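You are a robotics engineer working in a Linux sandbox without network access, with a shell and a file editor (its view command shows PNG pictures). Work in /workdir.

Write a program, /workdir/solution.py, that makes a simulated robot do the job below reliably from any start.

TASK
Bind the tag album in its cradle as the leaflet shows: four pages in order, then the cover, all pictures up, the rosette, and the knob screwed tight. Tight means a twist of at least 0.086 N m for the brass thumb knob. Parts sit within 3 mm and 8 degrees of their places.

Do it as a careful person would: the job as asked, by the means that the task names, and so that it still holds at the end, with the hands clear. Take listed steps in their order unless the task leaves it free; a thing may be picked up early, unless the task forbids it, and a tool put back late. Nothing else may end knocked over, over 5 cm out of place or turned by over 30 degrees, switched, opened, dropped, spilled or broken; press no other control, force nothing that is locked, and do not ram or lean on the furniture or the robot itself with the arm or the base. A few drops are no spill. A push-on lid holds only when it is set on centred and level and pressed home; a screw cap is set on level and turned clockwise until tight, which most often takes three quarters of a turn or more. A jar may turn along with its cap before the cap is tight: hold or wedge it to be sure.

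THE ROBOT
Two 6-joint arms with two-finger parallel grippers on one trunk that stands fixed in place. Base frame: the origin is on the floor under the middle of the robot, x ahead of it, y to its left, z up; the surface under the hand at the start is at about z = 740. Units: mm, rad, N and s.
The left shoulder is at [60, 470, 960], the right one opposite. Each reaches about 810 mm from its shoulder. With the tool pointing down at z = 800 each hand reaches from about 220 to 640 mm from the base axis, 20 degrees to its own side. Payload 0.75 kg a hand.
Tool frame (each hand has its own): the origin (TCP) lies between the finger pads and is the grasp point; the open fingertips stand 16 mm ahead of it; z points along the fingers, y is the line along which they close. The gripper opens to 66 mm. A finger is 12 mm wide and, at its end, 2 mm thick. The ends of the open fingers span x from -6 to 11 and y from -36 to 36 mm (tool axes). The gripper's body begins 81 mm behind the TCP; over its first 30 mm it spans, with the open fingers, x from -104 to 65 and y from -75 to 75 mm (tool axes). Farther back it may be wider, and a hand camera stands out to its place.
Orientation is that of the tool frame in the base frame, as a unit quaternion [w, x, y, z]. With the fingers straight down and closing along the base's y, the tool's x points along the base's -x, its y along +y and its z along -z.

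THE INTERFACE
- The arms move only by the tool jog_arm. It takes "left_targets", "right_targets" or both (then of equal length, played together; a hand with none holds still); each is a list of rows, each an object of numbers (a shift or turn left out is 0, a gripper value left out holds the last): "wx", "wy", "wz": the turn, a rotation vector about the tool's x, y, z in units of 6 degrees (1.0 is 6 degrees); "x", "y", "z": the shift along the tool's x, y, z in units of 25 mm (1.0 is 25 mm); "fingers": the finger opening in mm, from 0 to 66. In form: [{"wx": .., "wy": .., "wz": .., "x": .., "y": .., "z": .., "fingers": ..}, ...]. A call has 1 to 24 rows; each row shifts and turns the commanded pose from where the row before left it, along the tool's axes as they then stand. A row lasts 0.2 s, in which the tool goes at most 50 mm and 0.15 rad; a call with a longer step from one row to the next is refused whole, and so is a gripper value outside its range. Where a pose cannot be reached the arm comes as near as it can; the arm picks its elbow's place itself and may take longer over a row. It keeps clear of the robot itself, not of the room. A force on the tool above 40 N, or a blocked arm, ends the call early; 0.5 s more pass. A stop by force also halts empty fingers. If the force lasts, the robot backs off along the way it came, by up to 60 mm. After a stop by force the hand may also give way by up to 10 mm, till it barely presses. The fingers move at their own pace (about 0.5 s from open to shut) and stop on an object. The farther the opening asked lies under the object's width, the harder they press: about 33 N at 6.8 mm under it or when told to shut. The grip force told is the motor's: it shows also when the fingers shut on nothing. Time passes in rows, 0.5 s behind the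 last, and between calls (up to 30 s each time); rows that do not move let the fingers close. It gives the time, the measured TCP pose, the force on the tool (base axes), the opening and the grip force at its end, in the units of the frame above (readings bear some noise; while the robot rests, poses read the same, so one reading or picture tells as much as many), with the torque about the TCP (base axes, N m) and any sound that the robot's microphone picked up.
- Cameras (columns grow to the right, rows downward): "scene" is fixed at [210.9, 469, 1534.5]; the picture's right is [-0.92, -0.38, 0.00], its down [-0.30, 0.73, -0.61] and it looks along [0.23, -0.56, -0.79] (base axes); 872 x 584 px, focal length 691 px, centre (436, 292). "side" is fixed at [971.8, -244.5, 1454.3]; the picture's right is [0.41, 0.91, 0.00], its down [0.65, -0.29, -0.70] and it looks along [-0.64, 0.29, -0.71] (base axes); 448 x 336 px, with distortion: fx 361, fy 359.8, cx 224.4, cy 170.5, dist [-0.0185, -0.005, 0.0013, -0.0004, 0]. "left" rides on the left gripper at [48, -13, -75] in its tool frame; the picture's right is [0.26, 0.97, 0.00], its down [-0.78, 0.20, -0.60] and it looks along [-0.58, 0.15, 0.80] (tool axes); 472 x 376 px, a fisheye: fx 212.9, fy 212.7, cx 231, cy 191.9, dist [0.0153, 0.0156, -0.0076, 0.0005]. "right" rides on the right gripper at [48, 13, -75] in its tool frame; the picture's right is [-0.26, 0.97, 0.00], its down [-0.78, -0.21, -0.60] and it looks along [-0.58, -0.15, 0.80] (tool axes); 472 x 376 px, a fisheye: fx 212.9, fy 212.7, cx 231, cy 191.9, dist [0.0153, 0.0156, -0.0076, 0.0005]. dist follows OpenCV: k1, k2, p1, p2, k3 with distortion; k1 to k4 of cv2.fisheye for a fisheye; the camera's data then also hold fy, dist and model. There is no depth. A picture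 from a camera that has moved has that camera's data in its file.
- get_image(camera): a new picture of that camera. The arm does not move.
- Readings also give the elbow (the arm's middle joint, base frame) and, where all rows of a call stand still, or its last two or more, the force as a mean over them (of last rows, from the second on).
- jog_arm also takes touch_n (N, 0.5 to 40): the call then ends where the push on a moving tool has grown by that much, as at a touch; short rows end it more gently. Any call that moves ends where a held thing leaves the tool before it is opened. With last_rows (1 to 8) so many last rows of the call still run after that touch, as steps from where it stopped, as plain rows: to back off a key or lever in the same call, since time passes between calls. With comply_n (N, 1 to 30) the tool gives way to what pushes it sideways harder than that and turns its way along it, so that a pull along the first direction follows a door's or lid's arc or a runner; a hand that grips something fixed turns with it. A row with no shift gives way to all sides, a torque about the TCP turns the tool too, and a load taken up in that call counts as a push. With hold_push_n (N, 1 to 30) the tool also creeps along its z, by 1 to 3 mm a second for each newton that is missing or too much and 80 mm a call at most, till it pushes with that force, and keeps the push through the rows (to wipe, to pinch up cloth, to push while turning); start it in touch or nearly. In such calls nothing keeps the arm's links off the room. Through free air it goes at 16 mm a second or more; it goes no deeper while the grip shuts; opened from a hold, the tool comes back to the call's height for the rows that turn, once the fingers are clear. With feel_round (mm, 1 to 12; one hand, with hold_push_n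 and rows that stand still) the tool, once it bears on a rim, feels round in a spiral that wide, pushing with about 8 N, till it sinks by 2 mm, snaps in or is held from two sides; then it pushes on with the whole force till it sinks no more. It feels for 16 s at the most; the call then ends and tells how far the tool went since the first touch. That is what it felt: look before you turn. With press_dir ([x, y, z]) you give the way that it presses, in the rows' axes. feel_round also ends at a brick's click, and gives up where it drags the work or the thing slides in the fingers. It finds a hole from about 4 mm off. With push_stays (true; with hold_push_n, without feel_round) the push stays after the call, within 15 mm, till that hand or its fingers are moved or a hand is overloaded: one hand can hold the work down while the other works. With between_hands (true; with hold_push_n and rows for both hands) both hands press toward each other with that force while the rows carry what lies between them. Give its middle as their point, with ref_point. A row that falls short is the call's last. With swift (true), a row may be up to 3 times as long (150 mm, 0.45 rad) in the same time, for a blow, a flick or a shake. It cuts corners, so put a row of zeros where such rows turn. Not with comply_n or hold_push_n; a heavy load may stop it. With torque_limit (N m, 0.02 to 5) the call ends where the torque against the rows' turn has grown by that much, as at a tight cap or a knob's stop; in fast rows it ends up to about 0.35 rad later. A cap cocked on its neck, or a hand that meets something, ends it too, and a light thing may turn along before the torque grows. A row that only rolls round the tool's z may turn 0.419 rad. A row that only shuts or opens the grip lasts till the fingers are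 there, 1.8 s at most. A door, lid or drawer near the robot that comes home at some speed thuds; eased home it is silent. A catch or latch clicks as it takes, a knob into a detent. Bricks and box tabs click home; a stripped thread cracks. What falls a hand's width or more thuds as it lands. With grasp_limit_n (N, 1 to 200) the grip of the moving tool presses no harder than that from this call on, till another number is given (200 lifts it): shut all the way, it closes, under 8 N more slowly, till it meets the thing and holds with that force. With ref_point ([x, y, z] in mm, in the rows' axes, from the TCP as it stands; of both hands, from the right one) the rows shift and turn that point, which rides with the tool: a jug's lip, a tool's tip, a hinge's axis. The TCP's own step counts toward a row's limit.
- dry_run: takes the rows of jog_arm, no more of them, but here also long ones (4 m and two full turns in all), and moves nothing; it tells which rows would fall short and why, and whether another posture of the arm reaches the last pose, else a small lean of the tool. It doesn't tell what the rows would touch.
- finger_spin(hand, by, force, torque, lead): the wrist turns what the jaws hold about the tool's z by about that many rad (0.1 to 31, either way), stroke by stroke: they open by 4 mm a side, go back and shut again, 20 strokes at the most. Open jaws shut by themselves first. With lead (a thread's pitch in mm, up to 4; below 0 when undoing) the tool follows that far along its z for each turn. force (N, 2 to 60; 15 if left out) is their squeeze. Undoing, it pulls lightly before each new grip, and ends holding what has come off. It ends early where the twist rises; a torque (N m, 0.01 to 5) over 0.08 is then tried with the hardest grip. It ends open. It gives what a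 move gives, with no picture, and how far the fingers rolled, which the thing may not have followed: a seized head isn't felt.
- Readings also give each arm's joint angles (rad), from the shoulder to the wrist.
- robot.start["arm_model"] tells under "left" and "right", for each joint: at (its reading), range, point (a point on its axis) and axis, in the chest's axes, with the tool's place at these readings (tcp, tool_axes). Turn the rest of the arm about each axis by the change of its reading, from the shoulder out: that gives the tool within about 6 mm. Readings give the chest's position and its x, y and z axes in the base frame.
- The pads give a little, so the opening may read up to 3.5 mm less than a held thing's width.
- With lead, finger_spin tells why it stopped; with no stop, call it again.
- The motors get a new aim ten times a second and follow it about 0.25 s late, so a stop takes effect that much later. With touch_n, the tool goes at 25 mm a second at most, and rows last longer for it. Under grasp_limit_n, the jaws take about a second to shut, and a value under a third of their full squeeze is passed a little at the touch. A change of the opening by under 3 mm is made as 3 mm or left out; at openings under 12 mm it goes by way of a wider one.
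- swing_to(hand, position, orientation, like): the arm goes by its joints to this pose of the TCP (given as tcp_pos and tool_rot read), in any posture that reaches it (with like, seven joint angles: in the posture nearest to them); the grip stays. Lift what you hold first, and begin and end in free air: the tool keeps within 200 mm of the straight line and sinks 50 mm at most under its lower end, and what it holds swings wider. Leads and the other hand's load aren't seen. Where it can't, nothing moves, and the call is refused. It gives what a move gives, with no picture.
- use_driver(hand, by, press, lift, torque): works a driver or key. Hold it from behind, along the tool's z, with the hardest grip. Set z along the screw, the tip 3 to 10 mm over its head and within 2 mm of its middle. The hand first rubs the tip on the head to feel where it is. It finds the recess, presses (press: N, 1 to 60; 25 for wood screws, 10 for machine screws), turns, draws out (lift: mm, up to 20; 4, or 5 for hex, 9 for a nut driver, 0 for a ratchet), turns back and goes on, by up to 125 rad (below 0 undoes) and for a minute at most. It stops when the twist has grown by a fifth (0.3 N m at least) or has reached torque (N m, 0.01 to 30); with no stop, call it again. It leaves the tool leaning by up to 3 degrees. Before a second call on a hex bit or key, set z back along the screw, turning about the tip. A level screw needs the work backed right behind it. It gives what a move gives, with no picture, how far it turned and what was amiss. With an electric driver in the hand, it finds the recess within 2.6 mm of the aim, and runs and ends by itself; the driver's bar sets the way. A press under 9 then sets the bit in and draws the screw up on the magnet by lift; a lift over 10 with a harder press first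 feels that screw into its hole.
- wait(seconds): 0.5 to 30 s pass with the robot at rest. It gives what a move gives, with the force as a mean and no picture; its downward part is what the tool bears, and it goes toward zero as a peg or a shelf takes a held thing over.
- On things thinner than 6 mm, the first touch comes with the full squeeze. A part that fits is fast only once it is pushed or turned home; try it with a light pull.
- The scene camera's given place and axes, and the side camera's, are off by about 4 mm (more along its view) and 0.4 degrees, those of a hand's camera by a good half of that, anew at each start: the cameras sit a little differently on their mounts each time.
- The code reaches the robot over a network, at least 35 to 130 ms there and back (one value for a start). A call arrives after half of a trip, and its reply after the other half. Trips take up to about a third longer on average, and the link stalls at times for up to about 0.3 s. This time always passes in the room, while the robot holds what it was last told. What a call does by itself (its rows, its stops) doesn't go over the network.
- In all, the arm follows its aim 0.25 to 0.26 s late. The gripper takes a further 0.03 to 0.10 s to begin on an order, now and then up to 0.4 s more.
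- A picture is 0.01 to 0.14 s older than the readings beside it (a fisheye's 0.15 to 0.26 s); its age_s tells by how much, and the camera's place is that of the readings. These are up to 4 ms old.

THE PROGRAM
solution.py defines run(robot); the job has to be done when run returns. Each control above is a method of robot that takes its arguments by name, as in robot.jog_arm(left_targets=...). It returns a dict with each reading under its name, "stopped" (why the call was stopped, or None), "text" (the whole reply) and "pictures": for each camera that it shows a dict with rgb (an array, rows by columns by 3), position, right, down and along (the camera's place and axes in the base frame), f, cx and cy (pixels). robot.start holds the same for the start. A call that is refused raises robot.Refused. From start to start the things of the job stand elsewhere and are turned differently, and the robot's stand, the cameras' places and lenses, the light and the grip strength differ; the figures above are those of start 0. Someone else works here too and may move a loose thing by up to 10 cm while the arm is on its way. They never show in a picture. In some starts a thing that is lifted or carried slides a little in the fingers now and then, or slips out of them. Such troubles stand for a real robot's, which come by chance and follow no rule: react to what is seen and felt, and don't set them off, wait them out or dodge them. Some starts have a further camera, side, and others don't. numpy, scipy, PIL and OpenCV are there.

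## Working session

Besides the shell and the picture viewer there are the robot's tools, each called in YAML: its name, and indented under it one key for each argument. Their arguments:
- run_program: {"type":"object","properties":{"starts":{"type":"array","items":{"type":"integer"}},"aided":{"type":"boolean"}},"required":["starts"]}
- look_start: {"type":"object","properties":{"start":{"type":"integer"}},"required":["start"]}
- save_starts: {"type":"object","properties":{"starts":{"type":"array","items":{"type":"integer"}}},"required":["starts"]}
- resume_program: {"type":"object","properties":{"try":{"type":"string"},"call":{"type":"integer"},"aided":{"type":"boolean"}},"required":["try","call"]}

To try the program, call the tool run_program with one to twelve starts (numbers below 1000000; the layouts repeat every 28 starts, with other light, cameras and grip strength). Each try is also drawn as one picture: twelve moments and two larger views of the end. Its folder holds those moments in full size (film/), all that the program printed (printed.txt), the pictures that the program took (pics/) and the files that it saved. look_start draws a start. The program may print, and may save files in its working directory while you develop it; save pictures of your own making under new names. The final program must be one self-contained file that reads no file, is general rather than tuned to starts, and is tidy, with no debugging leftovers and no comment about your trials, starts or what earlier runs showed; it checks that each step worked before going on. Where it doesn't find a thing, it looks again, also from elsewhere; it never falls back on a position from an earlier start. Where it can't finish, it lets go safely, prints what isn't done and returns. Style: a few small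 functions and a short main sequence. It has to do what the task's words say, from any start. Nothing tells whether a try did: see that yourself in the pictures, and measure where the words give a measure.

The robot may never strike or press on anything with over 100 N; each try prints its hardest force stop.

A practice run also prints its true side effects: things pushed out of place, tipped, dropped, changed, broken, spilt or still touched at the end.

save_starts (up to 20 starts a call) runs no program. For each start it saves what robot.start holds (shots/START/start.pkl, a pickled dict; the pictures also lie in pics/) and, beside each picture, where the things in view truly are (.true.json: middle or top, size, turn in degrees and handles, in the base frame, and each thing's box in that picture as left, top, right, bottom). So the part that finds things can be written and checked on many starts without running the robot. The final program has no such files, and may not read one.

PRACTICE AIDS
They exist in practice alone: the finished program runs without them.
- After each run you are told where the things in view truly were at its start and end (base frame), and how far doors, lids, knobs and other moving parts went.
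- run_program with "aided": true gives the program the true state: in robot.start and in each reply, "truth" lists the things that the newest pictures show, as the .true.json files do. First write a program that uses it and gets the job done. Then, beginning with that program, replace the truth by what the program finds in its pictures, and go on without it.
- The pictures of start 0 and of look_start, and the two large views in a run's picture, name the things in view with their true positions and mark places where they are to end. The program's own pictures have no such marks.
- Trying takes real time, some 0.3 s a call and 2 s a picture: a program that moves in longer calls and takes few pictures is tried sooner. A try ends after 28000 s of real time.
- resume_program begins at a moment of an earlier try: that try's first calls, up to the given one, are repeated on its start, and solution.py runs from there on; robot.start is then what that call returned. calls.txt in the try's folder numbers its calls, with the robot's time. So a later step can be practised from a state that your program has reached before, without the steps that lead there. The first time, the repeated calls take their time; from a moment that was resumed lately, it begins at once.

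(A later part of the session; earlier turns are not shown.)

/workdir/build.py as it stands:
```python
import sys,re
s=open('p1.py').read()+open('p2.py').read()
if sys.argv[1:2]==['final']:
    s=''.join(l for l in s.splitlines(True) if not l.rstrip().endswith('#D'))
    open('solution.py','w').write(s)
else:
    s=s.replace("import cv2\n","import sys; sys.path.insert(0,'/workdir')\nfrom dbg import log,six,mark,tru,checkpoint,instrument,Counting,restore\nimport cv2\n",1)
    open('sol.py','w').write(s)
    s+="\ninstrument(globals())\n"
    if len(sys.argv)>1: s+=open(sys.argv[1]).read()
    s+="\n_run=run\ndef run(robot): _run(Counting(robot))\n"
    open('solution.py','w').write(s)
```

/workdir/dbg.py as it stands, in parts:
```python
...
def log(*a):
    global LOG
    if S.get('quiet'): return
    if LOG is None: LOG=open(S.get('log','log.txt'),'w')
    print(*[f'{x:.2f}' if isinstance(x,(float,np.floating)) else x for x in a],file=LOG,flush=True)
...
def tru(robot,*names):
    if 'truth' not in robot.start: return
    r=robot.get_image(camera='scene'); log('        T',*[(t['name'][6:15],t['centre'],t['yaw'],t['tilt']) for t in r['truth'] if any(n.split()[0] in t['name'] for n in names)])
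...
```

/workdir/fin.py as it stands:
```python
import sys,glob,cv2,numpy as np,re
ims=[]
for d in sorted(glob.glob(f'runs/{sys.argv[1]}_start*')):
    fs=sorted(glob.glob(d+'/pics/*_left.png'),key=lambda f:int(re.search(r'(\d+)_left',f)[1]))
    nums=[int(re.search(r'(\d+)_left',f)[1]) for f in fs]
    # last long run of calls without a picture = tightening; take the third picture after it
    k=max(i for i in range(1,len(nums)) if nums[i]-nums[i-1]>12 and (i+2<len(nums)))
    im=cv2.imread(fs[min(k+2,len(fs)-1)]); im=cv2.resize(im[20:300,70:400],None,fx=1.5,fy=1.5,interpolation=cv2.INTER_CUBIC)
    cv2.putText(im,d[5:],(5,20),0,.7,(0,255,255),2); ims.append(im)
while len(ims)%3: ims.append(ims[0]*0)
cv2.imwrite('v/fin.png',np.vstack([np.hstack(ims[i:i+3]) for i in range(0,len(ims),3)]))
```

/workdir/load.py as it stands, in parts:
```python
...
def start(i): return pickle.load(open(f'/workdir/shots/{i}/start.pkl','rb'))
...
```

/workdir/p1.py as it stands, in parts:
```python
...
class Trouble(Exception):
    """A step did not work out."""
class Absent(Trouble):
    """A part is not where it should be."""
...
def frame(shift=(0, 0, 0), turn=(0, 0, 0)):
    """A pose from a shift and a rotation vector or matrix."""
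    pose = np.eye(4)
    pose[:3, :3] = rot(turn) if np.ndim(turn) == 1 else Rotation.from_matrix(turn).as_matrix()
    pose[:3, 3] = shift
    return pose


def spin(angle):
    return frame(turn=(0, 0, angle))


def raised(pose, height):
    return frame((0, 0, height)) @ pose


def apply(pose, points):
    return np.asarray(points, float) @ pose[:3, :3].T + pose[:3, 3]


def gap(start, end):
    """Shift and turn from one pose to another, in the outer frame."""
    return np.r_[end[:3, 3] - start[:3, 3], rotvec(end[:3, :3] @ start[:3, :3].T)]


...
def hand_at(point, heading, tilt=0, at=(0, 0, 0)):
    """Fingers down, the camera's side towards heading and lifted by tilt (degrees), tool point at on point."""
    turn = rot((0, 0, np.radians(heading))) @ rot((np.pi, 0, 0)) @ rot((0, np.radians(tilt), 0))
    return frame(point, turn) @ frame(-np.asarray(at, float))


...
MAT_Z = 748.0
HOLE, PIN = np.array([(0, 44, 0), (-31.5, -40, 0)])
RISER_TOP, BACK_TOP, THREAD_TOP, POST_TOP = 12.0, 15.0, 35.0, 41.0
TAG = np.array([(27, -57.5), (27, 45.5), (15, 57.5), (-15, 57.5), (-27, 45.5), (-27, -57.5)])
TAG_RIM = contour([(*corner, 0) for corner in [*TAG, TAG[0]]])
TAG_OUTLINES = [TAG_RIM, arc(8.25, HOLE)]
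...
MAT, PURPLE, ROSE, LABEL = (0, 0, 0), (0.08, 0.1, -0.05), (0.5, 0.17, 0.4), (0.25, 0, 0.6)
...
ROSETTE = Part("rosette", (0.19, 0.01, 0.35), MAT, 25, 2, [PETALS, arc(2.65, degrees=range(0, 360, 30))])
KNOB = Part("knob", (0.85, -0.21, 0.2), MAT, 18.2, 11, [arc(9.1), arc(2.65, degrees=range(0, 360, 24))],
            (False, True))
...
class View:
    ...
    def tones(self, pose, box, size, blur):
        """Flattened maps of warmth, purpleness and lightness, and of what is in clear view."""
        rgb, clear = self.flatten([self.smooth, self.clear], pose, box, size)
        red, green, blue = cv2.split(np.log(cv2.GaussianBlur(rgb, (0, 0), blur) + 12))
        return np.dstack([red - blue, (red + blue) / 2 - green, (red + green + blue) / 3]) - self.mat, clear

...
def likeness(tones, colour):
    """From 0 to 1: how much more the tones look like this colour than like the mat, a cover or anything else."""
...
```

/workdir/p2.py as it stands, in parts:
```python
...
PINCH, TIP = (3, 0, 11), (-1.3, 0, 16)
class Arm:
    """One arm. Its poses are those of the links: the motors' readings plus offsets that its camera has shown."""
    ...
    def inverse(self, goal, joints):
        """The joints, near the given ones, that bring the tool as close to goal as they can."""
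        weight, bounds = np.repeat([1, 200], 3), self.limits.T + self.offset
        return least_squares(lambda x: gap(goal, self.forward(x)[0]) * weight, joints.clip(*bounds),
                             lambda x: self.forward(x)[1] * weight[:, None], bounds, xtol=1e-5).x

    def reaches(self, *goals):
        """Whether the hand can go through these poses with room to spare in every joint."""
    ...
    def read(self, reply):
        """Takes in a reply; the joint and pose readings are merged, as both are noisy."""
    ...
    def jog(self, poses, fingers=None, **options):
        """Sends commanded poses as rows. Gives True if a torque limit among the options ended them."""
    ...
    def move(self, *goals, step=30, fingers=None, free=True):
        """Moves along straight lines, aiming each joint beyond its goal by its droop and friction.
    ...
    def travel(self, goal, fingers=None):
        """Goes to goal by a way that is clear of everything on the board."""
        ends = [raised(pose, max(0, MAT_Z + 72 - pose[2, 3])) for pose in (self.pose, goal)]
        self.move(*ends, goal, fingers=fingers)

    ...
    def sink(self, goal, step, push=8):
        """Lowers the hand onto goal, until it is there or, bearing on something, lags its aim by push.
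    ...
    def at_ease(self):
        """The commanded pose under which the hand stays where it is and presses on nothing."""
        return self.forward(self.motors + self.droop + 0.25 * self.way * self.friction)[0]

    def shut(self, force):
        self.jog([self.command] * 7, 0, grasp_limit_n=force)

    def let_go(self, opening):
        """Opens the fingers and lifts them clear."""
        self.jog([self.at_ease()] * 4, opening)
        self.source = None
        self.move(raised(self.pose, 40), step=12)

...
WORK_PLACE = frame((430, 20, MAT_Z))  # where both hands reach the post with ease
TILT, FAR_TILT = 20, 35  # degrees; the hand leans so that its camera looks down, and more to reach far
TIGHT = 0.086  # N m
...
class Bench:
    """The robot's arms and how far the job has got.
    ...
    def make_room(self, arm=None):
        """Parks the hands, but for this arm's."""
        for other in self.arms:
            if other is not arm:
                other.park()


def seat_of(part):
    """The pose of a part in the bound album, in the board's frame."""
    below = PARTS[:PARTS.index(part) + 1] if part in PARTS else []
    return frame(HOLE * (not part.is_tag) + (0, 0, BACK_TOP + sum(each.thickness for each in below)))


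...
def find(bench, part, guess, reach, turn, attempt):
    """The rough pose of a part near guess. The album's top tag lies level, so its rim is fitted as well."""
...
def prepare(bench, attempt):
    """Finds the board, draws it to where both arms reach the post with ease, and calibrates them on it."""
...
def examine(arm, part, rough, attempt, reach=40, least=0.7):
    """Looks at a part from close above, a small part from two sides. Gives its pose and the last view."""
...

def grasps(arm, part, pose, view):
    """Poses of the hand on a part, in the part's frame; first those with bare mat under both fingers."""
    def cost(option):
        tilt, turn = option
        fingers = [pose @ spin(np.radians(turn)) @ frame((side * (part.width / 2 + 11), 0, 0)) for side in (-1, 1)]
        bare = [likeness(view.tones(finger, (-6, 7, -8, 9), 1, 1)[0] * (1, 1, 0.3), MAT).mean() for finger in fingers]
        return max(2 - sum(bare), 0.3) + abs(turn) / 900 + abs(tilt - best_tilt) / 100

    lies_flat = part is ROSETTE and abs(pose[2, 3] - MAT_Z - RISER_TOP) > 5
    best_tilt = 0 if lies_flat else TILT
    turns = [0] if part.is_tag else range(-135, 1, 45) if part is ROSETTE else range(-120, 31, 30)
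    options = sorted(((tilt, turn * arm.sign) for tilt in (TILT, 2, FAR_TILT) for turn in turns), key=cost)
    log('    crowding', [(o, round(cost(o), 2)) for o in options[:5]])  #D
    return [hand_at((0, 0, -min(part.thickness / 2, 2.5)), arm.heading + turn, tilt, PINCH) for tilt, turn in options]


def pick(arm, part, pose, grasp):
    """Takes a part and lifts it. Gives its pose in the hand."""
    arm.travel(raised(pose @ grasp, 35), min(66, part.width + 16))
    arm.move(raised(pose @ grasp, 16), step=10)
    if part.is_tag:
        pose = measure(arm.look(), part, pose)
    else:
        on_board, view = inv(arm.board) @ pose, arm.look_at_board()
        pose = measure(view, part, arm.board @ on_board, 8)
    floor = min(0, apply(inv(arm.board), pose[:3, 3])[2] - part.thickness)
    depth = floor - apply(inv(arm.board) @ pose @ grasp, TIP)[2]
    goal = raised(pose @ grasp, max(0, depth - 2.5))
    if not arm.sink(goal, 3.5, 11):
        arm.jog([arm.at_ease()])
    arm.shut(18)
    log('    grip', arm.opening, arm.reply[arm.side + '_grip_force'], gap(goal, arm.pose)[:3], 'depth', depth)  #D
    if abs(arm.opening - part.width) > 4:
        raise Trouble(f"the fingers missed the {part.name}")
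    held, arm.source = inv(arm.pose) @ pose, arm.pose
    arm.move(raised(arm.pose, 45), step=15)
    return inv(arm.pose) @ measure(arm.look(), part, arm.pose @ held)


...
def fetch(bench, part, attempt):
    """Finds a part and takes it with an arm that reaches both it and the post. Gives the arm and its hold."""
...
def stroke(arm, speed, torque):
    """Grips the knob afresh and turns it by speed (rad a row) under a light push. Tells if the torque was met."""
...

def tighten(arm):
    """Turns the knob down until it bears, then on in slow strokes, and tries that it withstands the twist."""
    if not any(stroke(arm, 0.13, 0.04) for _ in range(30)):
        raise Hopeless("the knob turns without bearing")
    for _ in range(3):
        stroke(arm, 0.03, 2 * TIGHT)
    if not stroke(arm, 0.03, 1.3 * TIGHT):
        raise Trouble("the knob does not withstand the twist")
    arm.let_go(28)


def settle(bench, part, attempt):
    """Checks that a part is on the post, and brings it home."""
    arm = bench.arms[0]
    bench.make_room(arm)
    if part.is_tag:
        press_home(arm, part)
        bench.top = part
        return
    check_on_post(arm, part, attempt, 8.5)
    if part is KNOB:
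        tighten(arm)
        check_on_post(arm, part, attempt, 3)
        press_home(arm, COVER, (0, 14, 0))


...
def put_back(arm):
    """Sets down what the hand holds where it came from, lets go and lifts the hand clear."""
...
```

```bash
cd /workdir; python3 fin.py 032; cat > strokes.py <<'E'
import sys,glob
for d in sorted(glob.glob(f'runs/{sys.argv[1]}_start*')):
    L=[l.split() for l in open(d+'/calls.txt') if l[0].isdigit()]
    t=[float(l[1]) for l in L]; dt=[b-a for a,b in zip(t,t[1:])]
    # a stroke: shut, push, turn, open, turn back
    out=[f'{dt[i]:.1f}' for i in range(2,len(dt)-2) if 0.7<dt[i-2]<0.95 and 6<dt[i-1]<12 and dt[i+1]>1.2 and False]
    out=[f'{dt[i]:.1f}/{dt[i+2]:.1f}' for i in range(2,len(dt)-3) if 0.7<dt[i-1]<0.95 and dt[i]>1.0 and 1.2<dt[i+1]<1.55 and t[i]>380 and dt[i-2]>1.8 and L[i+1][3]=='jog_arm']
    print(d[5:],len(out),' '.join(out))
E
python3 strokes.py 031; python3 strokes.py 032; ls runs/032_start26/pics/*.png | sed 's/.*\///' | tr '\n' ' '
```

```text
031_start20 17 8.8/4.9 7.2/4.9 9.2/5.0 8.0/4.9 8.0/5.0 8.8/5.0 8.6/5.0 8.3/5.0 7.9/5.0 8.4/5.0 8.0/5.0 8.4/5.0 6.9/3.6 9.2/1.6 8.0/1.6 7.2/1.5 1.2/0.8
031_start21 14 7.2/5.0 8.8/5.0 8.8/5.0 8.4/5.0 9.1/5.0 8.0/4.9 9.6/5.0 5.5/5.0 6.0/5.0 6.5/3.8 5.3/1.2 4.8/1.1 5.5/1.1 1.1/0.8
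031_start22 15 6.0/4.9 7.6/4.9 7.6/5.0 9.9/4.9 7.2/5.0 7.5/4.9 8.3/4.9 8.0/5.0 7.9/5.0 8.0/4.9 3.1/2.1 4.6/1.2 5.2/1.2 4.3/1.1 4.0/1.1
031_start23 16 6.8/5.0 8.0/5.0 6.4/5.0 7.5/5.0 6.7/4.9 7.6/5.0 7.9/4.9 6.3/4.9 7.3/5.0 5.5/4.9 7.6/5.0 7.3/3.5 8.2/1.3 3.3/0.8 1.8/0.9 1.8/0.7
031_start24 17 8.8/5.0 7.3/5.2 8.8/5.0 8.0/5.2 9.6/5.2 7.2/5.0 7.2/5.0 8.4/5.0 8.4/5.0 9.7/5.0 8.8/5.0 8.4/5.0 7.0/3.5 8.5/1.6 2.1/0.8 6.8/1.6 1.9/1.0
032_start25 12 8.0/4.9 8.3/4.9 9.2/5.0 8.9/4.9 9.6/5.0 8.3/4.9 9.6/4.9 8.0/5.0 6.4/3.4 7.8/1.6 1.9/0.7 1.1/0.8
032_start26 21 6.8/5.0 7.7/4.9 7.6/5.1 6.8/5.0 6.0/5.0 7.8/5.0 8.0/4.9 6.7/5.1 8.0/5.1 8.3/5.0 6.9/5.0 8.0/4.9 6.2/3.5 5.6/1.2 7.1/1.6 1.1/0.7 1.1/0.8 1.6/0.8 1.4/0.7 1.1/0.8 1.2/0.8
032_start27 16 8.4/4.9 8.0/5.0 8.4/5.0 6.8/5.0 9.2/5.0 9.4/5.0 9.3/4.9 8.4/5.0 6.4/5.0 6.1/5.0 8.1/5.0 6.2/3.6 8.0/1.6 2.9/0.8 2.4/0.8 1.5/0.8
032_start28 17 6.8/5.0 9.6/4.9 9.2/5.0 8.8/5.0 9.6/5.0 9.0/5.0 8.8/5.0 10.0/5.0 8.0/4.9 8.0/4.9 9.5/5.0 10.0/5.0 6.7/4.0 7.5/1.2 5.9/1.4 1.5/0.7 1.1/0.9
032_start29 15 7.1/4.9 9.6/5.2 6.7/4.9 9.5/4.9 8.8/4.9 5.9/4.9 7.9/4.9 7.6/4.9 7.6/5.0 7.9/4.9 7.0/4.0 7.1/1.5 3.2/1.0 2.2/0.7 2.8/0.9
000_left.png 000_right.png 000_scene.png 000_side.png 004_scene.png 005_side.png 008_right.png 012_right.png 015_right.png 019_right.png 030_right.png 033_right.png 037_right.png 040_right.png 044_right.png 049_scene.png 050_side.png 053_left.png 057_left.png 062_right.png 066_right.png 069_scene.png 072_right.png 077_right.png 087_right.png 090_right.png 098_right.png 113_right.png 117_right.png 127_right.png 140_right.png 155_left.png 157_scene.png 158_side.png 161_left.png 166_left.png 175_left.png 178_left.png 186_left.png 195_left.png 208_left.png 211_scene.png 212_side.png 215_right.png 219_right.png 228_right.png 231_right.png 239_right.png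 247_right.png 262_left.png 286_left.png 289_scene.png 290_side.png 293_left.png 297_left.png 306_left.png 309_left.png 316_left.png 323_left.png 333_left.png 335_scene.png 336_side.png 339_left.png 343_left.png 352_left.png 356_left.png 363_left.png 376_left.png 385_left.png 387_scene.png 388_side.png 391_left.png 394_left.png 398_left.png 407_left.png 410_left.png 419_left.png 428_left.png 434_left.png 437_left.png 439_scene.png 440_side.png 443_left.png 446_left.png 449_left.png 453_left.png 465_side.png 468_left.png 471_left.png 474_left.png 478_left.png 491_left.png 494_left.png 497_left.png 501_left.png 512_left.png 515_left.png 529_left.png 537_left.png 542_left.png 545_left.png 548_left.png 565_left.png 678_left.png 681_left.png 684_left.png 687_left.png 690_left.png 737_left.png 740_left.png 743_left.png 747_right.png 750_right.png 762_right.png 765_right.png 768_right.png 771_right.png 774_right.png 
```

View /workdir/v/fin.png

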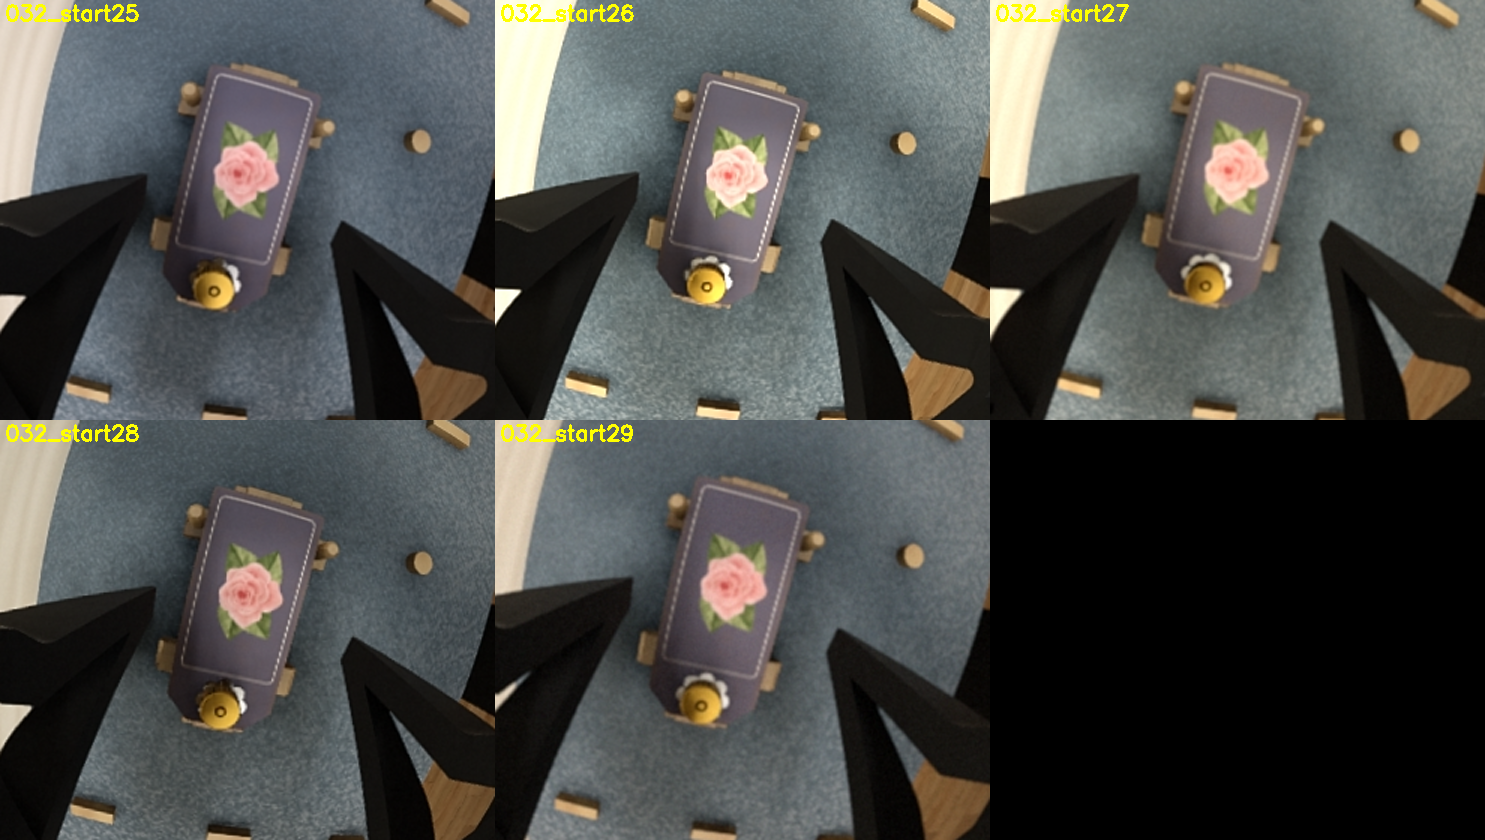

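```bash
cd /workdir; python3 - <<'E'
import glob,cv2,numpy as np,re
d='runs/032_start26'
ims=[]
for n in (443,446,449,453,468,471,474,478,491,494,497,501):
    f=f'{d}/pics/{n}_left.png'
    im=cv2.imread(f)[40:340,70:390]; im=cv2.resize(im,None,fx=1.2,fy=1.2,interpolation=cv2.INTER_CUBIC); cv2.putText(im,f.split('/')[-1],(5,20),0,.7,(0,255,255),2); ims.append(im)
cv2.imwrite('v/a.png',np.vstack([np.hstack(ims[i:i+4]) for i in range(0,12,4)]))
E
for r in 031_start20 031_start21 032_start29; do echo $r; ls runs/$r/pics/*.png | sed 's/.*\///;s/.png//;s/_left/L/;s/_right/R/;s/_scene/SC/;s/_side/SD/' | tr '\n' ' '; echo; done
```

```text
031_start20
000L 000R 000SC 000SD 004SC 005SD 008L 012L 017R 021R 024SC 027R 032R 042R 045R 053R 064R 078L 081SC 084L 089L 098L 102L 111L 128L 139L 142SC 143SD 146R 151R 161R 164R 173R 186R 196L 199SC 202L 206L 215L 218L 225L 235L 245L 247SC 250L 254L 264L 267L 274L 284L 292L 294SC 295SD 298L 301L 305L 315L 318L 325L 333L 338L 341L 344SC 347L 350L 354L 366SD 369L 372L 376L 386L 389L 396L 411L 416L 419L 422L 530L 533L 536L 
031_start21
000L 000R 000SC 000SD 004SC 007R 011R 014R 018R 030R 033R 037R 042SC 045L 049L 054R 058R 061SC 064R 069R 080R 083R 091R 105R 120L 122SC 125L 130L 139L 142L 151L 166L 176L 179SC 182R 186R 196R 200R 208R 223R 236L 238SC 241L 245L 255L 259L 261SD 265L 269R 274L 278R 280SC 283L 287L 296L 299L 307L 321L 329L 331SC 334L 338L 347L 351L 357L 371L 379L 381SC 384L 387L 391L 399L 403L 409L 420L 425L 429L 431SC 434L 437L 441L 449L 452L 461L 470L 475L 478L 481L 551L 588L 633L 636L 639L 643R 646R 657R 660R 663R 
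032_start29
000L 000R 000SC 000SD 004SC 007R 011R 014R 018R 030R 033R 037R 040R 044R 047R 053SC 056L 060L 065R 069R 072SC 075R 080R 091R 094R 103R 118R 132L 135SC 138L 143L 152L 156L 159SD 162L 167L 176L 179L 185L 196L 209L 212SC 215R 219R 228R 231R 239R 252R 265L 267SC 268SD 271L 275L 285L 288L 294L 307L 316L 319SC 322L 326L 336L 339L 347L 360L 369L 393L 396SC 399L 402L 406L 416L 419L 428L 442L 447L 450L 452SC 455L 458L 462L 471L 474L 484L 497L 502L 505L 509L 529L 631L 634L 637L 642R 645R 654R 657R 660R 663R 666R 
```

View /workdir/v/a.png

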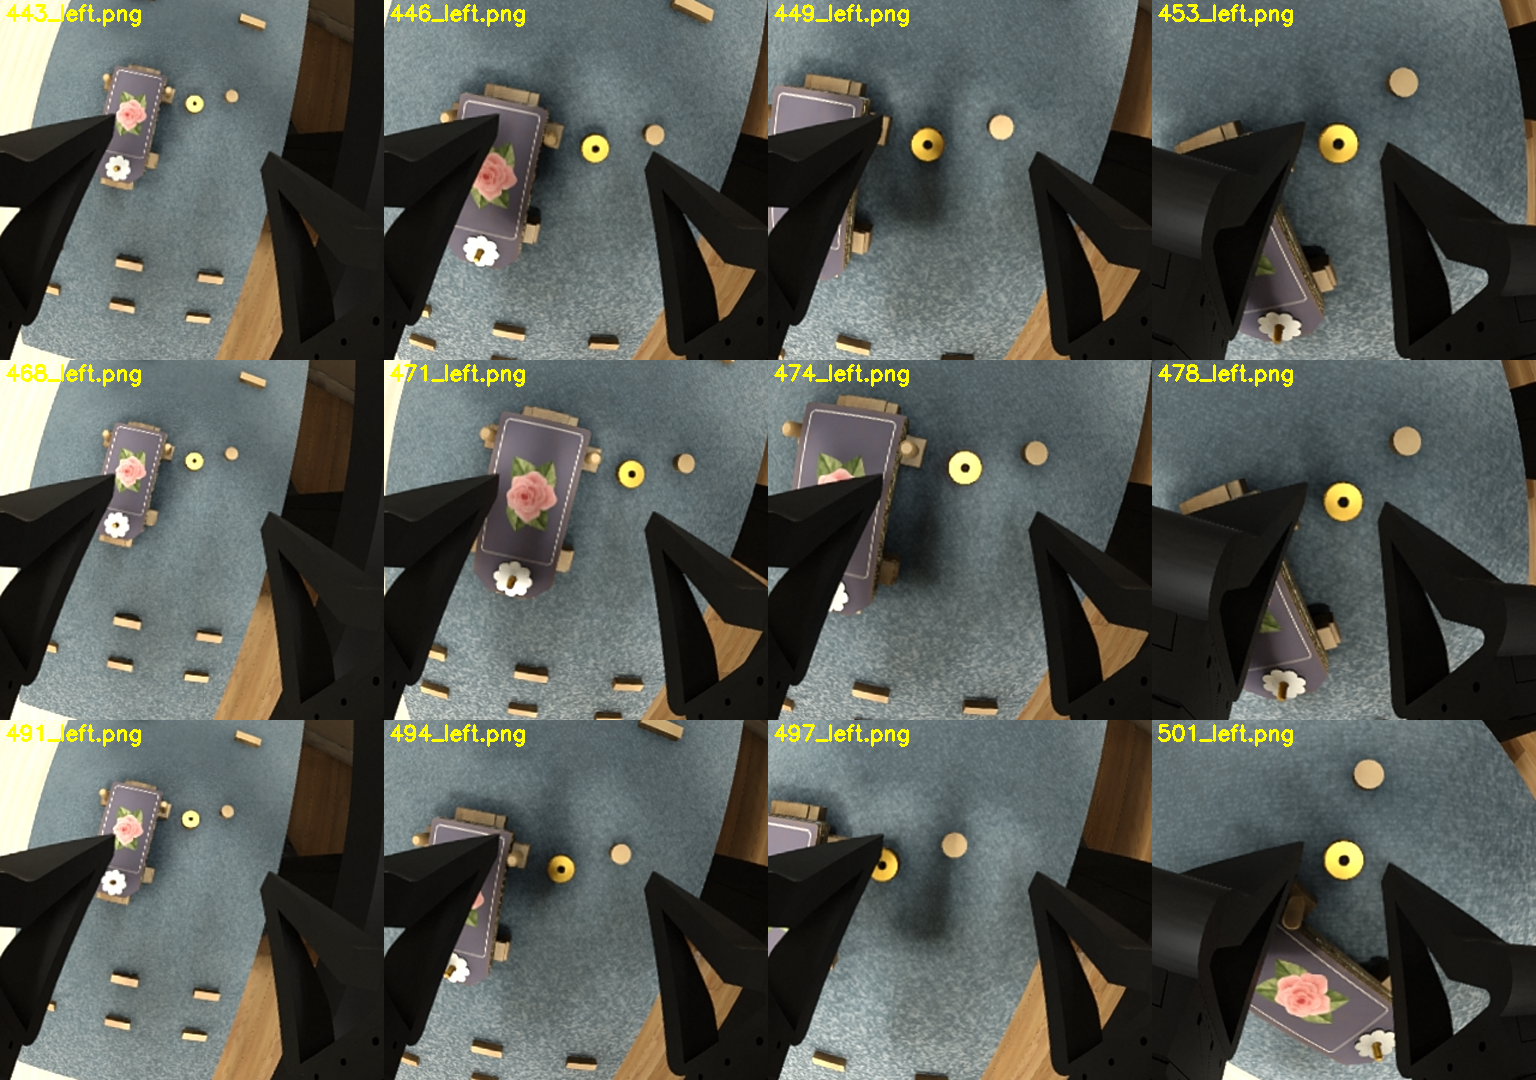

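```bash
cd /workdir; cp p1.py p1_032.py; cp p2.py p2_032.py; cp p1_030.py p1.py; cp p2_030.py p2.py
python3 - <<'E'
s=open('p1.py').read()
s=s.replace('''RISER_TOP, BACK_TOP, THREAD_TOP, POST_TOP = 12.0, 15.0, 35.0, 41.0
''','''RISER_TOP, BACK_TOP, THREAD_TOP, POST_TOP = 12.0, 15.0, 35.0, 41.0
CRADLE = np.array([36, 66, 36])  # how far it extends along each axis
''')
open('p1.py','w').write(s)
s=open('p2.py').read()
old=s[s.index('def grasps('):s.index('def pick(')]
new='''def intrusion(hand, opening):
    """How deep the fingers' flanks reach into the cradle's space, with the hand's pose in the board's frame."""
    flanks = [(x + slope * up, side * (opening / 2 + 3 + 0.46 * up), 16 - up)
              for x, slope in ((-6, -0.33), (3, 0), (11, 0.21)) for side in (-1, 1) for up in range(0, 46, 3)]
    return max(0, (CRADLE + 3 - abs(apply(hand, flanks))).min(1).max())


def grasps(arm, part, pose, view):
    """Poses of the hand on a part, in the part's frame; first those with the fingers clear and over bare mat."""
    def grasp(tilt, turn):
        return hand_at((0, 0, -min(part.thickness / 2, 2.5)), arm.heading + turn, tilt, PINCH)

    def cost(option):
        tilt, turn = option
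        fingers = [pose @ spin(np.radians(turn)) @ frame((side * (part.width / 2 + 11), 0, 0)) for side in (-1, 1)]
        bare = [likeness(view.tones(finger, (-6, 7, -8, 9), 1, 1)[0] * (1, 1, 0.3), MAT).mean() for finger in fingers]
        depth = intrusion(inv(arm.board) @ pose @ grasp(tilt, turn), part.width + 16) if part is KNOB else 0
        return max(2 - sum(bare), 0.3) + depth / 10 + abs(turn) / 900 + abs(tilt - best_tilt) / 100

    lies_flat = part is ROSETTE and abs(pose[2, 3] - MAT_Z - RISER_TOP) > 5
    best_tilt = 0 if lies_flat else TILT
    turns = [0] if part.is_tag else range(-135, 1, 45) if part is ROSETTE else range(-120, 31, 30)
    options = sorted(((tilt, turn * arm.sign) for tilt in (TILT, 2, FAR_TILT) for turn in turns), key=cost)
    log('    crowding', [(o, round(float(cost(o)), 2)) for o in options[:5]])  #D
    return [grasp(*option) for option in options]


'''
s=s.replace(old,new)
old=s[s.index('def tighten('):s.index('def settle(')]
new='''def turn_over(arm, pose):
    """Takes the knob from pose and turns it over on the mat: first onto its side, then with a new grip on."""
    def hand(tilt, height=0):
        return arm.board @ hand_at(FREE_PLACE + (0, 0, 8 + height), arm.heading, tilt, PINCH)

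    def tip(tilt):
        arm.travel(hand(tilt, 22))
        arm.sink(hand(tilt), 3, 5)
        log('  tipped', gap(hand(tilt), arm.pose)[:3], arm.reply[arm.side + '_force']); tru(arm.robot, 'knob')  #D
        arm.jog([arm.at_ease()] * 5, 28)
        tru(arm.robot, 'knob')  #D

    pick(arm, KNOB, pose, hand_at((0, 0, -2.5), arm.heading, FAR_TILT, PINCH))
    tip(-42)
    arm.move(hand(30, 8))
    arm.sink(hand(30), 3, 5)
    arm.shut(18)
    log('  regrip', gap(hand(30), arm.pose)[:3], arm.opening); tru(arm.robot, 'knob')  #D
    if abs(arm.opening - KNOB.width) > 3:
        raise Trouble("the fingers missed the knob")
    tip(-35)
    arm.let_go(28)


def tighten(arm):
    """Turns the knob down until it bears, then on in slow strokes, and tries that it withstands the twist."""
    if not any(stroke(arm, 0.13, 0.04) for _ in range(22)):
        arm.let_go(28)
        turn_over(arm, arm.board @ seat_of(KNOB))
        raise Absent("the knob's thread did not take, so it has been turned over")
    for _ in range(3):
        stroke(arm, 0.03, 2 * TIGHT)
    if not stroke(arm, 0.03, 1.3 * TIGHT):
        raise Trouble("the knob does not withstand the twist")
    arm.let_go(28)


'''
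s=s.replace(old,new)
s=s.replace('''TILT, FAR_TILT = 20, 35''','''FREE_PLACE = np.array([-95, 70, 0])  # bare mat, in the board's frame
TILT, FAR_TILT = 20, 35''')
open('p2.py','w').write(s)
E
cat > x_flip.py <<'E'
def run(robot):
    bench = Bench(robot); prepare(bench, 0)
    arm, held = fetch(bench, KNOB, 0); log('FETCHED', arm.side); put_back(arm)
    arm = bench.arms[0]
    for k in range(2):
        try:
            rough = find(bench, KNOB, bench.board @ frame((-30, 0, RISER_TOP)), (135, 335), 180, 0)
            bench.make_room(arm)
            pose, view = examine(arm, KNOB, rough, 0)
            if k == 0 and intrusion(inv(arm.board) @ pose @ hand_at((0, 0, -2.5), arm.heading, FAR_TILT, PINCH), 34) > 0: return
            turn_over(arm, pose); bench.make_room(); log('FLIPPED', k); tru(robot, 'knob')
        except Trouble as t:
            log('TROUBLE', t); put_back(arm); bench.make_room(); tru(robot, 'knob')
E
python3 build.py x_flip.py
python3 - <<'E'
import pickle,numpy as np,sys
import sol as S
from sol import *
class R: start=pickle.load(open(sorted(__import__('glob').glob('shots/*/start.pkl'))[0],'rb'))
import dbg; dbg.S['log']='/tmp/l.txt'
a=Arm(R,'left')
for b in [(430,20),(400,0),(460,45),(400,45),(460,-10)]:
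    B=frame((*b,MAT_Z)); h=lambda t,z=0:B@hand_at(FREE_PLACE+(0,0,8+z),-90,t,PINCH)
    p=B@seat_of(KNOB)@hand_at((0,0,-2.5),-90,35,PINCH)
    print(b,a.reaches(raised(p,45),p),a.reaches(raised(p,45),h(-42,64),h(-42)),a.reaches(raised(p,45),h(30)), a.inverse(h(-42),a.inverse(h(0),a.motors)).round(2))
for xy in [(-62,-40),(-56,19),(-67,0),(-63,57),(-53,-25),(-53,70),(-44,107)]:
    print(xy,{t:[round(float(intrusion(frame((*xy,11))@hand_at((0,0,-2.5),-90+u,t,PINCH),34))) for u in range(-120,31,30)] for t in (20,2,35)})
E
```

```text
(430, 20) True False True [ 1.1  1.2  0.7 -0.3  1.9  2.6]
(400, 0) True False True [ 1.1  1.2  0.7 -0.3  1.9  2.7]
(460, 45) True False True [ 1.   1.2  0.8 -0.4  1.8  2.6]
(400, 45) True True True [ 1.1  1.   1.  -0.3  1.7  2.7]
(460, -10) True False True [ 1.1  1.2  0.6 -0.4  1.9  2.6]
(-62, -40) {20: [14, 7, 13, 16, 11, 7], 2: [9, 0, 9, 12, 9, 10], 35: [20, 14, 15, 21, 15, 4]}
(-56, 19) {20: [18, 11, 18, 19, 15, 11], 2: [12, 3, 12, 15, 13, 14], 35: [23, 17, 23, 23, 18, 9]}
(-67, 0) {20: [12, 4, 12, 13, 9, 3], 2: [6, 0, 6, 9, 6, 7], 35: [18, 12, 18, 19, 11, 0]}
(-63, 57) {20: [0, 6, 13, 10, 7, 4], 2: [0, 0, 8, 12, 8, 7], 35: [0, 13, 19, 10, 7, 1]}
(-53, -25) {20: [19, 12, 19, 21, 17, 14], 2: [15, 6, 15, 18, 15, 16], 35: [23, 18, 23, 25, 20, 12]}
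(-53, 70) {20: [0, 12, 15, 9, 7, 0], 2: [0, 6, 15, 12, 11, 0], 35: [2, 18, 14, 10, 7, 0]}
(-44, 107) {20: [4, 1, 0, 0, 0, 0], 2: [0, 0, 0, 0, 0, 0], 35: [11, 3, 0, 0, 0, 0]}
```

```bash
cd /workdir; sed -i 's/(CRADLE + 3 - abs/(CRADLE - abs/' p2.py; python3 build.py x_flip.py
python3 - <<'E'
import pickle,numpy as np,sys
from sol import *
class R: start=pickle.load(open(sorted(__import__('glob').glob('shots/*/start.pkl'))[0],'rb'))
import dbg; dbg.S['log']='/tmp/l.txt'
np.set_printoptions(precision=2)
a=Arm(R,'left'); print(a.limits.T)
for fp in [(-95,70,0),(-95,100,0),(-80,110,0)]:
  for hd in (-90,-70):
    o=[]
    for b in [(430,20),(400,0),(460,45),(400,45),(460,-10)]:
        B=frame((*b,MAT_Z)); h=lambda t,z=0:B@hand_at(np.array(fp)+(0,0,8+z),hd,t,PINCH)
        p=B@seat_of(KNOB)@hand_at((0,0,-2.5),hd,35,PINCH)
        o.append((int(a.reaches(raised(p,45),h(-42,64),h(-42))),int(a.reaches(raised(p,45),h(30)))))
        if b==(430,20): q=a.inverse(h(-42),a.inverse(h(0),a.motors))
    print(fp,hd,o,q)
for side in ('left','right'):
  a=Arm(R,side)
  for xy in [(-62,-40),(-56,19),(-67,0),(-53,-25)]:
    B=frame((430,20,MAT_Z)); g=hand_at((0,0,-2.5),a.heading-90*a.sign,2,PINCH); take=B@frame((*xy,11))@g; give=B@seat_of(KNOB)@g
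    print(side,xy,a.reaches(raised(take,45),take,raised(give,45),give),a.inverse(take,a.inverse(B@frame((*xy,11))@hand_at((0,0,0),a.heading,2),a.motors)))
E
```

```text
[[-3.05 -1.82  0.3  -1.4   0.1  -3.05]
 [ 3.05  1.22  2.9   1.4   2.15  3.05]]
(-95, 70, 0) -90 [(0, 1), (0, 1), (0, 1), (1, 1), (0, 1)] [ 1.08  1.22  0.67 -0.34  1.91  2.65]
(-95, 70, 0) -70 [(0, 0), (0, 0), (0, 0), (0, 0), (0, 0)] [ 1.01  1.22  0.64 -0.16  1.96  2.92]
(-95, 100, 0) -90 [(1, 1), (1, 1), (1, 1), (1, 0), (0, 1)] [ 1.06  1.08  0.96 -0.34  1.76  2.68]
(-95, 100, 0) -70 [(0, 0), (0, 0), (0, 0), (0, 0), (0, 0)] [ 0.98  1.16  0.78 -0.17  1.91  2.9 ]
(-80, 110, 0) -90 [(1, 1), (1, 1), (1, 1), (1, 1), (0, 1)] [ 1.03  1.08  0.96 -0.36  1.75  2.65]
(-80, 110, 0) -70 [(0, 0), (0, 0), (0, 0), (0, 0), (0, 1)] [ 0.95  1.17  0.77 -0.19  1.91  2.87]
left (-62, -40) True [0.99 1.1  0.73 0.03 1.33 0.99]
left (-56, 19) True [0.93 0.89 1.14 0.03 1.13 0.91]
left (-67, 0) True [0.96 0.93 1.07 0.03 1.16 0.95]
left (-53, -25) True [0.97 1.06 0.81 0.03 1.29 0.96]
right (-62, -40) False [0.95 0.94 1.05 0.03 1.17 0.94]
right (-56, 19) False [1.   1.22 0.48 0.03 1.45 1.  ]
right (-67, 0) False [1.   1.08 0.76 0.03 1.32 0.99]
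right (-53, -25) False [0.96 1.01 0.9  0.03 1.25 0.95]
```

```bash
cd /workdir; sed -i 's/FREE_PLACE = np.array(\[-95, 70, 0\])/FREE_PLACE = np.array([-85, 110, 0])/' p2.py; python3 build.py x_flip.py; python3 -c "import solution"
```

```text
(no output)
```

run_program:
  starts: [22,23,27,29,26,17,24]
  aided: true

```text
start 22: the program ran to its end; ended at 185 s after 144 calls; force stops 0; side effects: none; picture: runs/033_start22/film.png
truly, at the start (base frame, mm): pink tag page middle [439.0, -155.0, 759.0], turned -90.0 degrees; green tag page middle [614.0, 225.0, 759.0], turned -90.0 degrees; blue tag page middle [574.0, -155.0, 759.0], turned -90.0 degrees; yellow tag page middle [414.0, 225.0, 759.0], turned -90.0 degrees; album front cover middle [514.0, 225.0, 759.0], turned -90.0 degrees; rosette washer middle [444.0, -25.0, 759.0], turned -90.0 degrees; brass thumb knob middle [428.0, 89.0, 753.0], turned 139.0 degrees; album project board middle [514.0, 35.0, 762.0], turned -90.0 degrees; album back cover middle [544.0, 35.0, 774.0], turned -90.0 degrees
truly, at the end (base frame, mm): pink tag page middle [328.0, -158.0, 759.0], turned -94.0 degrees; green tag page middle [534.0, 206.0, 759.0], turned -95.0 degrees; blue tag page middle [462.0, -168.0, 759.0], turned -94.0 degrees; yellow tag page middle [336.0, 223.0, 759.0], turned -95.0 degrees; album front cover middle [435.0, 215.0, 759.0], turned -95.0 degrees; rosette washer middle [344.0, -28.0, 759.0], turned -95.0 degrees; brass thumb knob middle [328.0, 54.0, 753.0], turned -156.0 degrees

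start 23: the program ran to its end; ended at 241 s after 196 calls; force stops 0; side effects: none; picture: runs/033_start23/film.png
truly, at the start (base frame, mm): pink tag page middle [439.0, -205.0, 759.0], turned -90.0 degrees; green tag page middle [614.0, 175.0, 759.0], turned -90.0 degrees; blue tag page middle [574.0, -205.0, 759.0], turned -90.0 degrees; yellow tag page middle [414.0, 175.0, 759.0], turned -90.0 degrees; album front cover middle [514.0, 175.0, 759.0], turned -90.0 degrees; rosette washer middle [444.0, -75.0, 759.0], turned -90.0 degrees; brass thumb knob middle [465.0, 68.0, 753.0], turned 126.0 degrees; album project board middle [514.0, -15.0, 762.0], turned -90.0 degrees; album back cover middle [544.0, -15.0, 774.0], turned -90.0 degrees
truly, at the end (base frame, mm): pink tag page middle [307.0, -157.0, 759.0], turned -95.0 degrees; green tag page middle [519.0, 204.0, 759.0], turned -96.0 degrees; blue tag page middle [442.0, -170.0, 759.0], turned -95.0 degrees; yellow tag page middle [321.0, 224.0, 759.0], turned -96.0 degrees; album front cover middle [420.0, 214.0, 759.0], turned -96.0 degrees; rosette washer middle [325.0, -28.0, 759.0], turned -96.0 degrees; brass thumb knob middle [356.0, 136.0, 753.0], turned 104.0 degrees; album back cover middle [430.0, 22.0, 774.0], turned -96.0 degrees; album project board middle [400.0, 25.0, 762.0], turned -96.0 degrees

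start 27: the program ran to its end; ended at 248 s after 199 calls; force stops 0; side effects: none; picture: runs/033_start27/film.png
truly, at the start (base frame, mm): pink tag page middle [389.0, -255.0, 759.0], turned -90.0 degrees; green tag page middle [564.0, 125.0, 759.0], turned -90.0 degrees; blue tag page middle [524.0, -255.0, 759.0], turned -90.0 degrees; yellow tag page middle [364.0, 125.0, 759.0], turned -90.0 degrees; album front cover middle [464.0, 125.0, 759.0], turned -90.0 degrees; rosette washer middle [394.0, -125.0, 759.0], turned -90.0 degrees; brass thumb knob middle [450.0, 42.0, 753.0], turned 9.0 degrees; album project board middle [464.0, -65.0, 762.0], turned -90.0 degrees; album back cover middle [494.0, -65.0, 774.0], turned -90.0 degrees
truly, at the end (base frame, mm): pink tag page middle [322.0, -173.0, 759.0], turned -91.0 degrees; green tag page middle [508.0, 201.0, 759.0], turned -92.0 degrees; blue tag page middle [456.0, -177.0, 759.0], turned -91.0 degrees; yellow tag page middle [307.0, 207.0, 759.0], turned -92.0 degrees; album front cover middle [407.0, 204.0, 759.0], turned -92.0 degrees; rosette washer middle [330.0, -43.0, 759.0], turned -92.0 degrees; brass thumb knob middle [349.0, 121.0, 753.0], turned -12.0 degrees

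start 29: the program ran to its end; ended at 247 s after 198 calls; force stops 0; side effects: none; picture: runs/033_start29/film.png
truly, at the start (base frame, mm): pink tag page middle [389.0, -305.0, 759.0], turned -90.0 degrees; green tag page middle [564.0, 75.0, 759.0], turned -90.0 degrees; blue tag page middle [524.0, -305.0, 759.0], turned -90.0 degrees; yellow tag page middle [364.0, 75.0, 759.0], turned -90.0 degrees; album front cover middle [464.0, 75.0, 759.0], turned -90.0 degrees; rosette washer middle [394.0, -175.0, 759.0], turned -90.0 degrees; brass thumb knob middle [367.0, -71.0, 753.0], turned -21.0 degrees; album project board middle [464.0, -115.0, 762.0], turned -90.0 degrees; album back cover middle [494.0, -115.0, 774.0], turned -90.0 degrees
truly, at the end (base frame, mm): pink tag page middle [325.0, -167.0, 759.0], turned -90.0 degrees; green tag page middle [505.0, 210.0, 759.0], turned -91.0 degrees; blue tag page middle [460.0, -169.0, 759.0], turned -90.0 degrees; yellow tag page middle [305.0, 213.0, 759.0], turned -91.0 degrees; album front cover middle [404.0, 212.0, 759.0], turned -91.0 degrees; rosette washer middle [331.0, -38.0, 759.0], turned -91.0 degrees; brass thumb knob middle [349.0, 132.0, 753.0], turned 1.0 degrees

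start 26: the program ran to its end; ended at 132 s after 102 calls; force stops 0; side effects: none; picture: runs/033_start26/film.png
truly, at the start (base frame, mm): pink tag page middle [389.0, -255.0, 759.0], turned -90.0 degrees; green tag page middle [564.0, 125.0, 759.0], turned -90.0 degrees; blue tag page middle [524.0, -255.0, 759.0], turned -90.0 degrees; yellow tag page middle [364.0, 125.0, 759.0], turned -90.0 degrees; album front cover middle [464.0, 125.0, 759.0], turned -90.0 degrees; rosette washer middle [394.0, -125.0, 759.0], turned -90.0 degrees; brass thumb knob middle [432.0, -105.0, 753.0], turned -116.0 degrees; album project board middle [464.0, -65.0, 762.0], turned -90.0 degrees; album back cover middle [494.0, -65.0, 774.0], turned -90.0 degrees
truly, at the end (base frame, mm): pink tag page middle [318.0, -159.0, 759.0], turned -90.0 degrees; green tag page middle [502.0, 217.0, 759.0], turned -92.0 degrees; blue tag page middle [453.0, -161.0, 759.0], turned -91.0 degrees; yellow tag page middle [301.0, 222.0, 759.0], turned -91.0 degrees; album front cover middle [401.0, 220.0, 759.0], turned -92.0 degrees; rosette washer middle [325.0, -29.0, 759.0], turned -91.0 degrees; brass thumb knob middle [363.0, -10.0, 753.0], turned -117.0 degrees; album project board middle [396.0, 30.0, 762.0], turned -91.0 degrees; album back cover middle [426.0, 30.0, 774.0], turned -91.0 degrees; album leaflet middle [790.0, 24.0, 873.0], turned -90.0 degrees

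start 17: the program ran to its end; ended at 214 s after 157 calls; force stops 0; side effects: none; picture: runs/033_start17/film.png
truly, at the start (base frame, mm): pink tag page middle [339.0, -155.0, 759.0], turned -90.0 degrees; green tag page middle [514.0, 225.0, 759.0], turned -90.0 degrees; blue tag page middle [474.0, -155.0, 759.0], turned -90.0 degrees; yellow tag page middle [314.0, 225.0, 759.0], turned -90.0 degrees; album front cover middle [414.0, 225.0, 759.0], turned -90.0 degrees; rosette washer middle [344.0, -25.0, 759.0], turned -90.0 degrees; brass thumb knob middle [387.0, 54.0, 753.0], turned 45.0 degrees; album back cover middle [444.0, 35.0, 774.0], turned -90.0 degrees; album project board middle [414.0, 35.0, 762.0], turned -90.0 degrees; album leaflet middle [737.0, -47.0, 873.0], turned -107.0 degrees
truly, at the end (base frame, mm): pink tag page middle [326.0, -180.0, 759.0], turned -90.0 degrees; green tag page middle [504.0, 199.0, 759.0], turned -90.0 degrees; blue tag page middle [461.0, -181.0, 759.0], turned -90.0 degrees; yellow tag page middle [304.0, 200.0, 759.0], turned -91.0 degrees; album front cover middle [404.0, 199.0, 759.0], turned -90.0 degrees; rosette washer middle [332.0, -50.0, 759.0], turned -90.0 degrees; brass thumb knob middle [341.0, 123.0, 757.0], turned 16.0 degrees

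start 24: the program ran to its end; ended at 126 s after 88 calls; force stops 0; side effects: none; picture: runs/033_start24/film.png
truly, at the start (base frame, mm): pink tag page middle [339.0, -255.0, 759.0], turned -90.0 degrees; green tag page middle [514.0, 125.0, 759.0], turned -90.0 degrees; blue tag page middle [474.0, -255.0, 759.0], turned -90.0 degrees; yellow tag page middle [314.0, 125.0, 759.0], turned -90.0 degrees; album front cover middle [414.0, 125.0, 759.0], turned -90.0 degrees; rosette washer middle [344.0, -125.0, 759.0], turned -90.0 degrees; brass thumb knob middle [391.0, -90.0, 753.0], turned -54.0 degrees; album back cover middle [444.0, -65.0, 774.0], turned -90.0 degrees; album project board middle [414.0, -65.0, 762.0], turned -90.0 degrees; album leaflet middle [721.0, -32.0, 873.0], turned -82.0 degrees
truly, at the end (base frame, mm): pink tag page middle [325.0, -169.0, 759.0], turned -90.0 degrees; green tag page middle [503.0, 209.0, 759.0], turned -91.0 degrees; blue tag page middle [460.0, -170.0, 759.0], turned -90.0 degrees; yellow tag page middle [303.0, 211.0, 759.0], turned -90.0 degrees; album front cover middle [403.0, 210.0, 759.0], turned -91.0 degrees; rosette washer middle [331.0, -39.0, 759.0], turned -90.0 degrees; brass thumb knob middle [376.0, -3.0, 753.0], turned -55.0 degrees; album project board middle [401.0, 21.0, 762.0], turned -90.0 degrees; album back cover middle [431.0, 20.0, 774.0], turned -90.0 degrees; album leaflet middle [721.0, -32.0, 873.0], turned -82.0 degrees
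```

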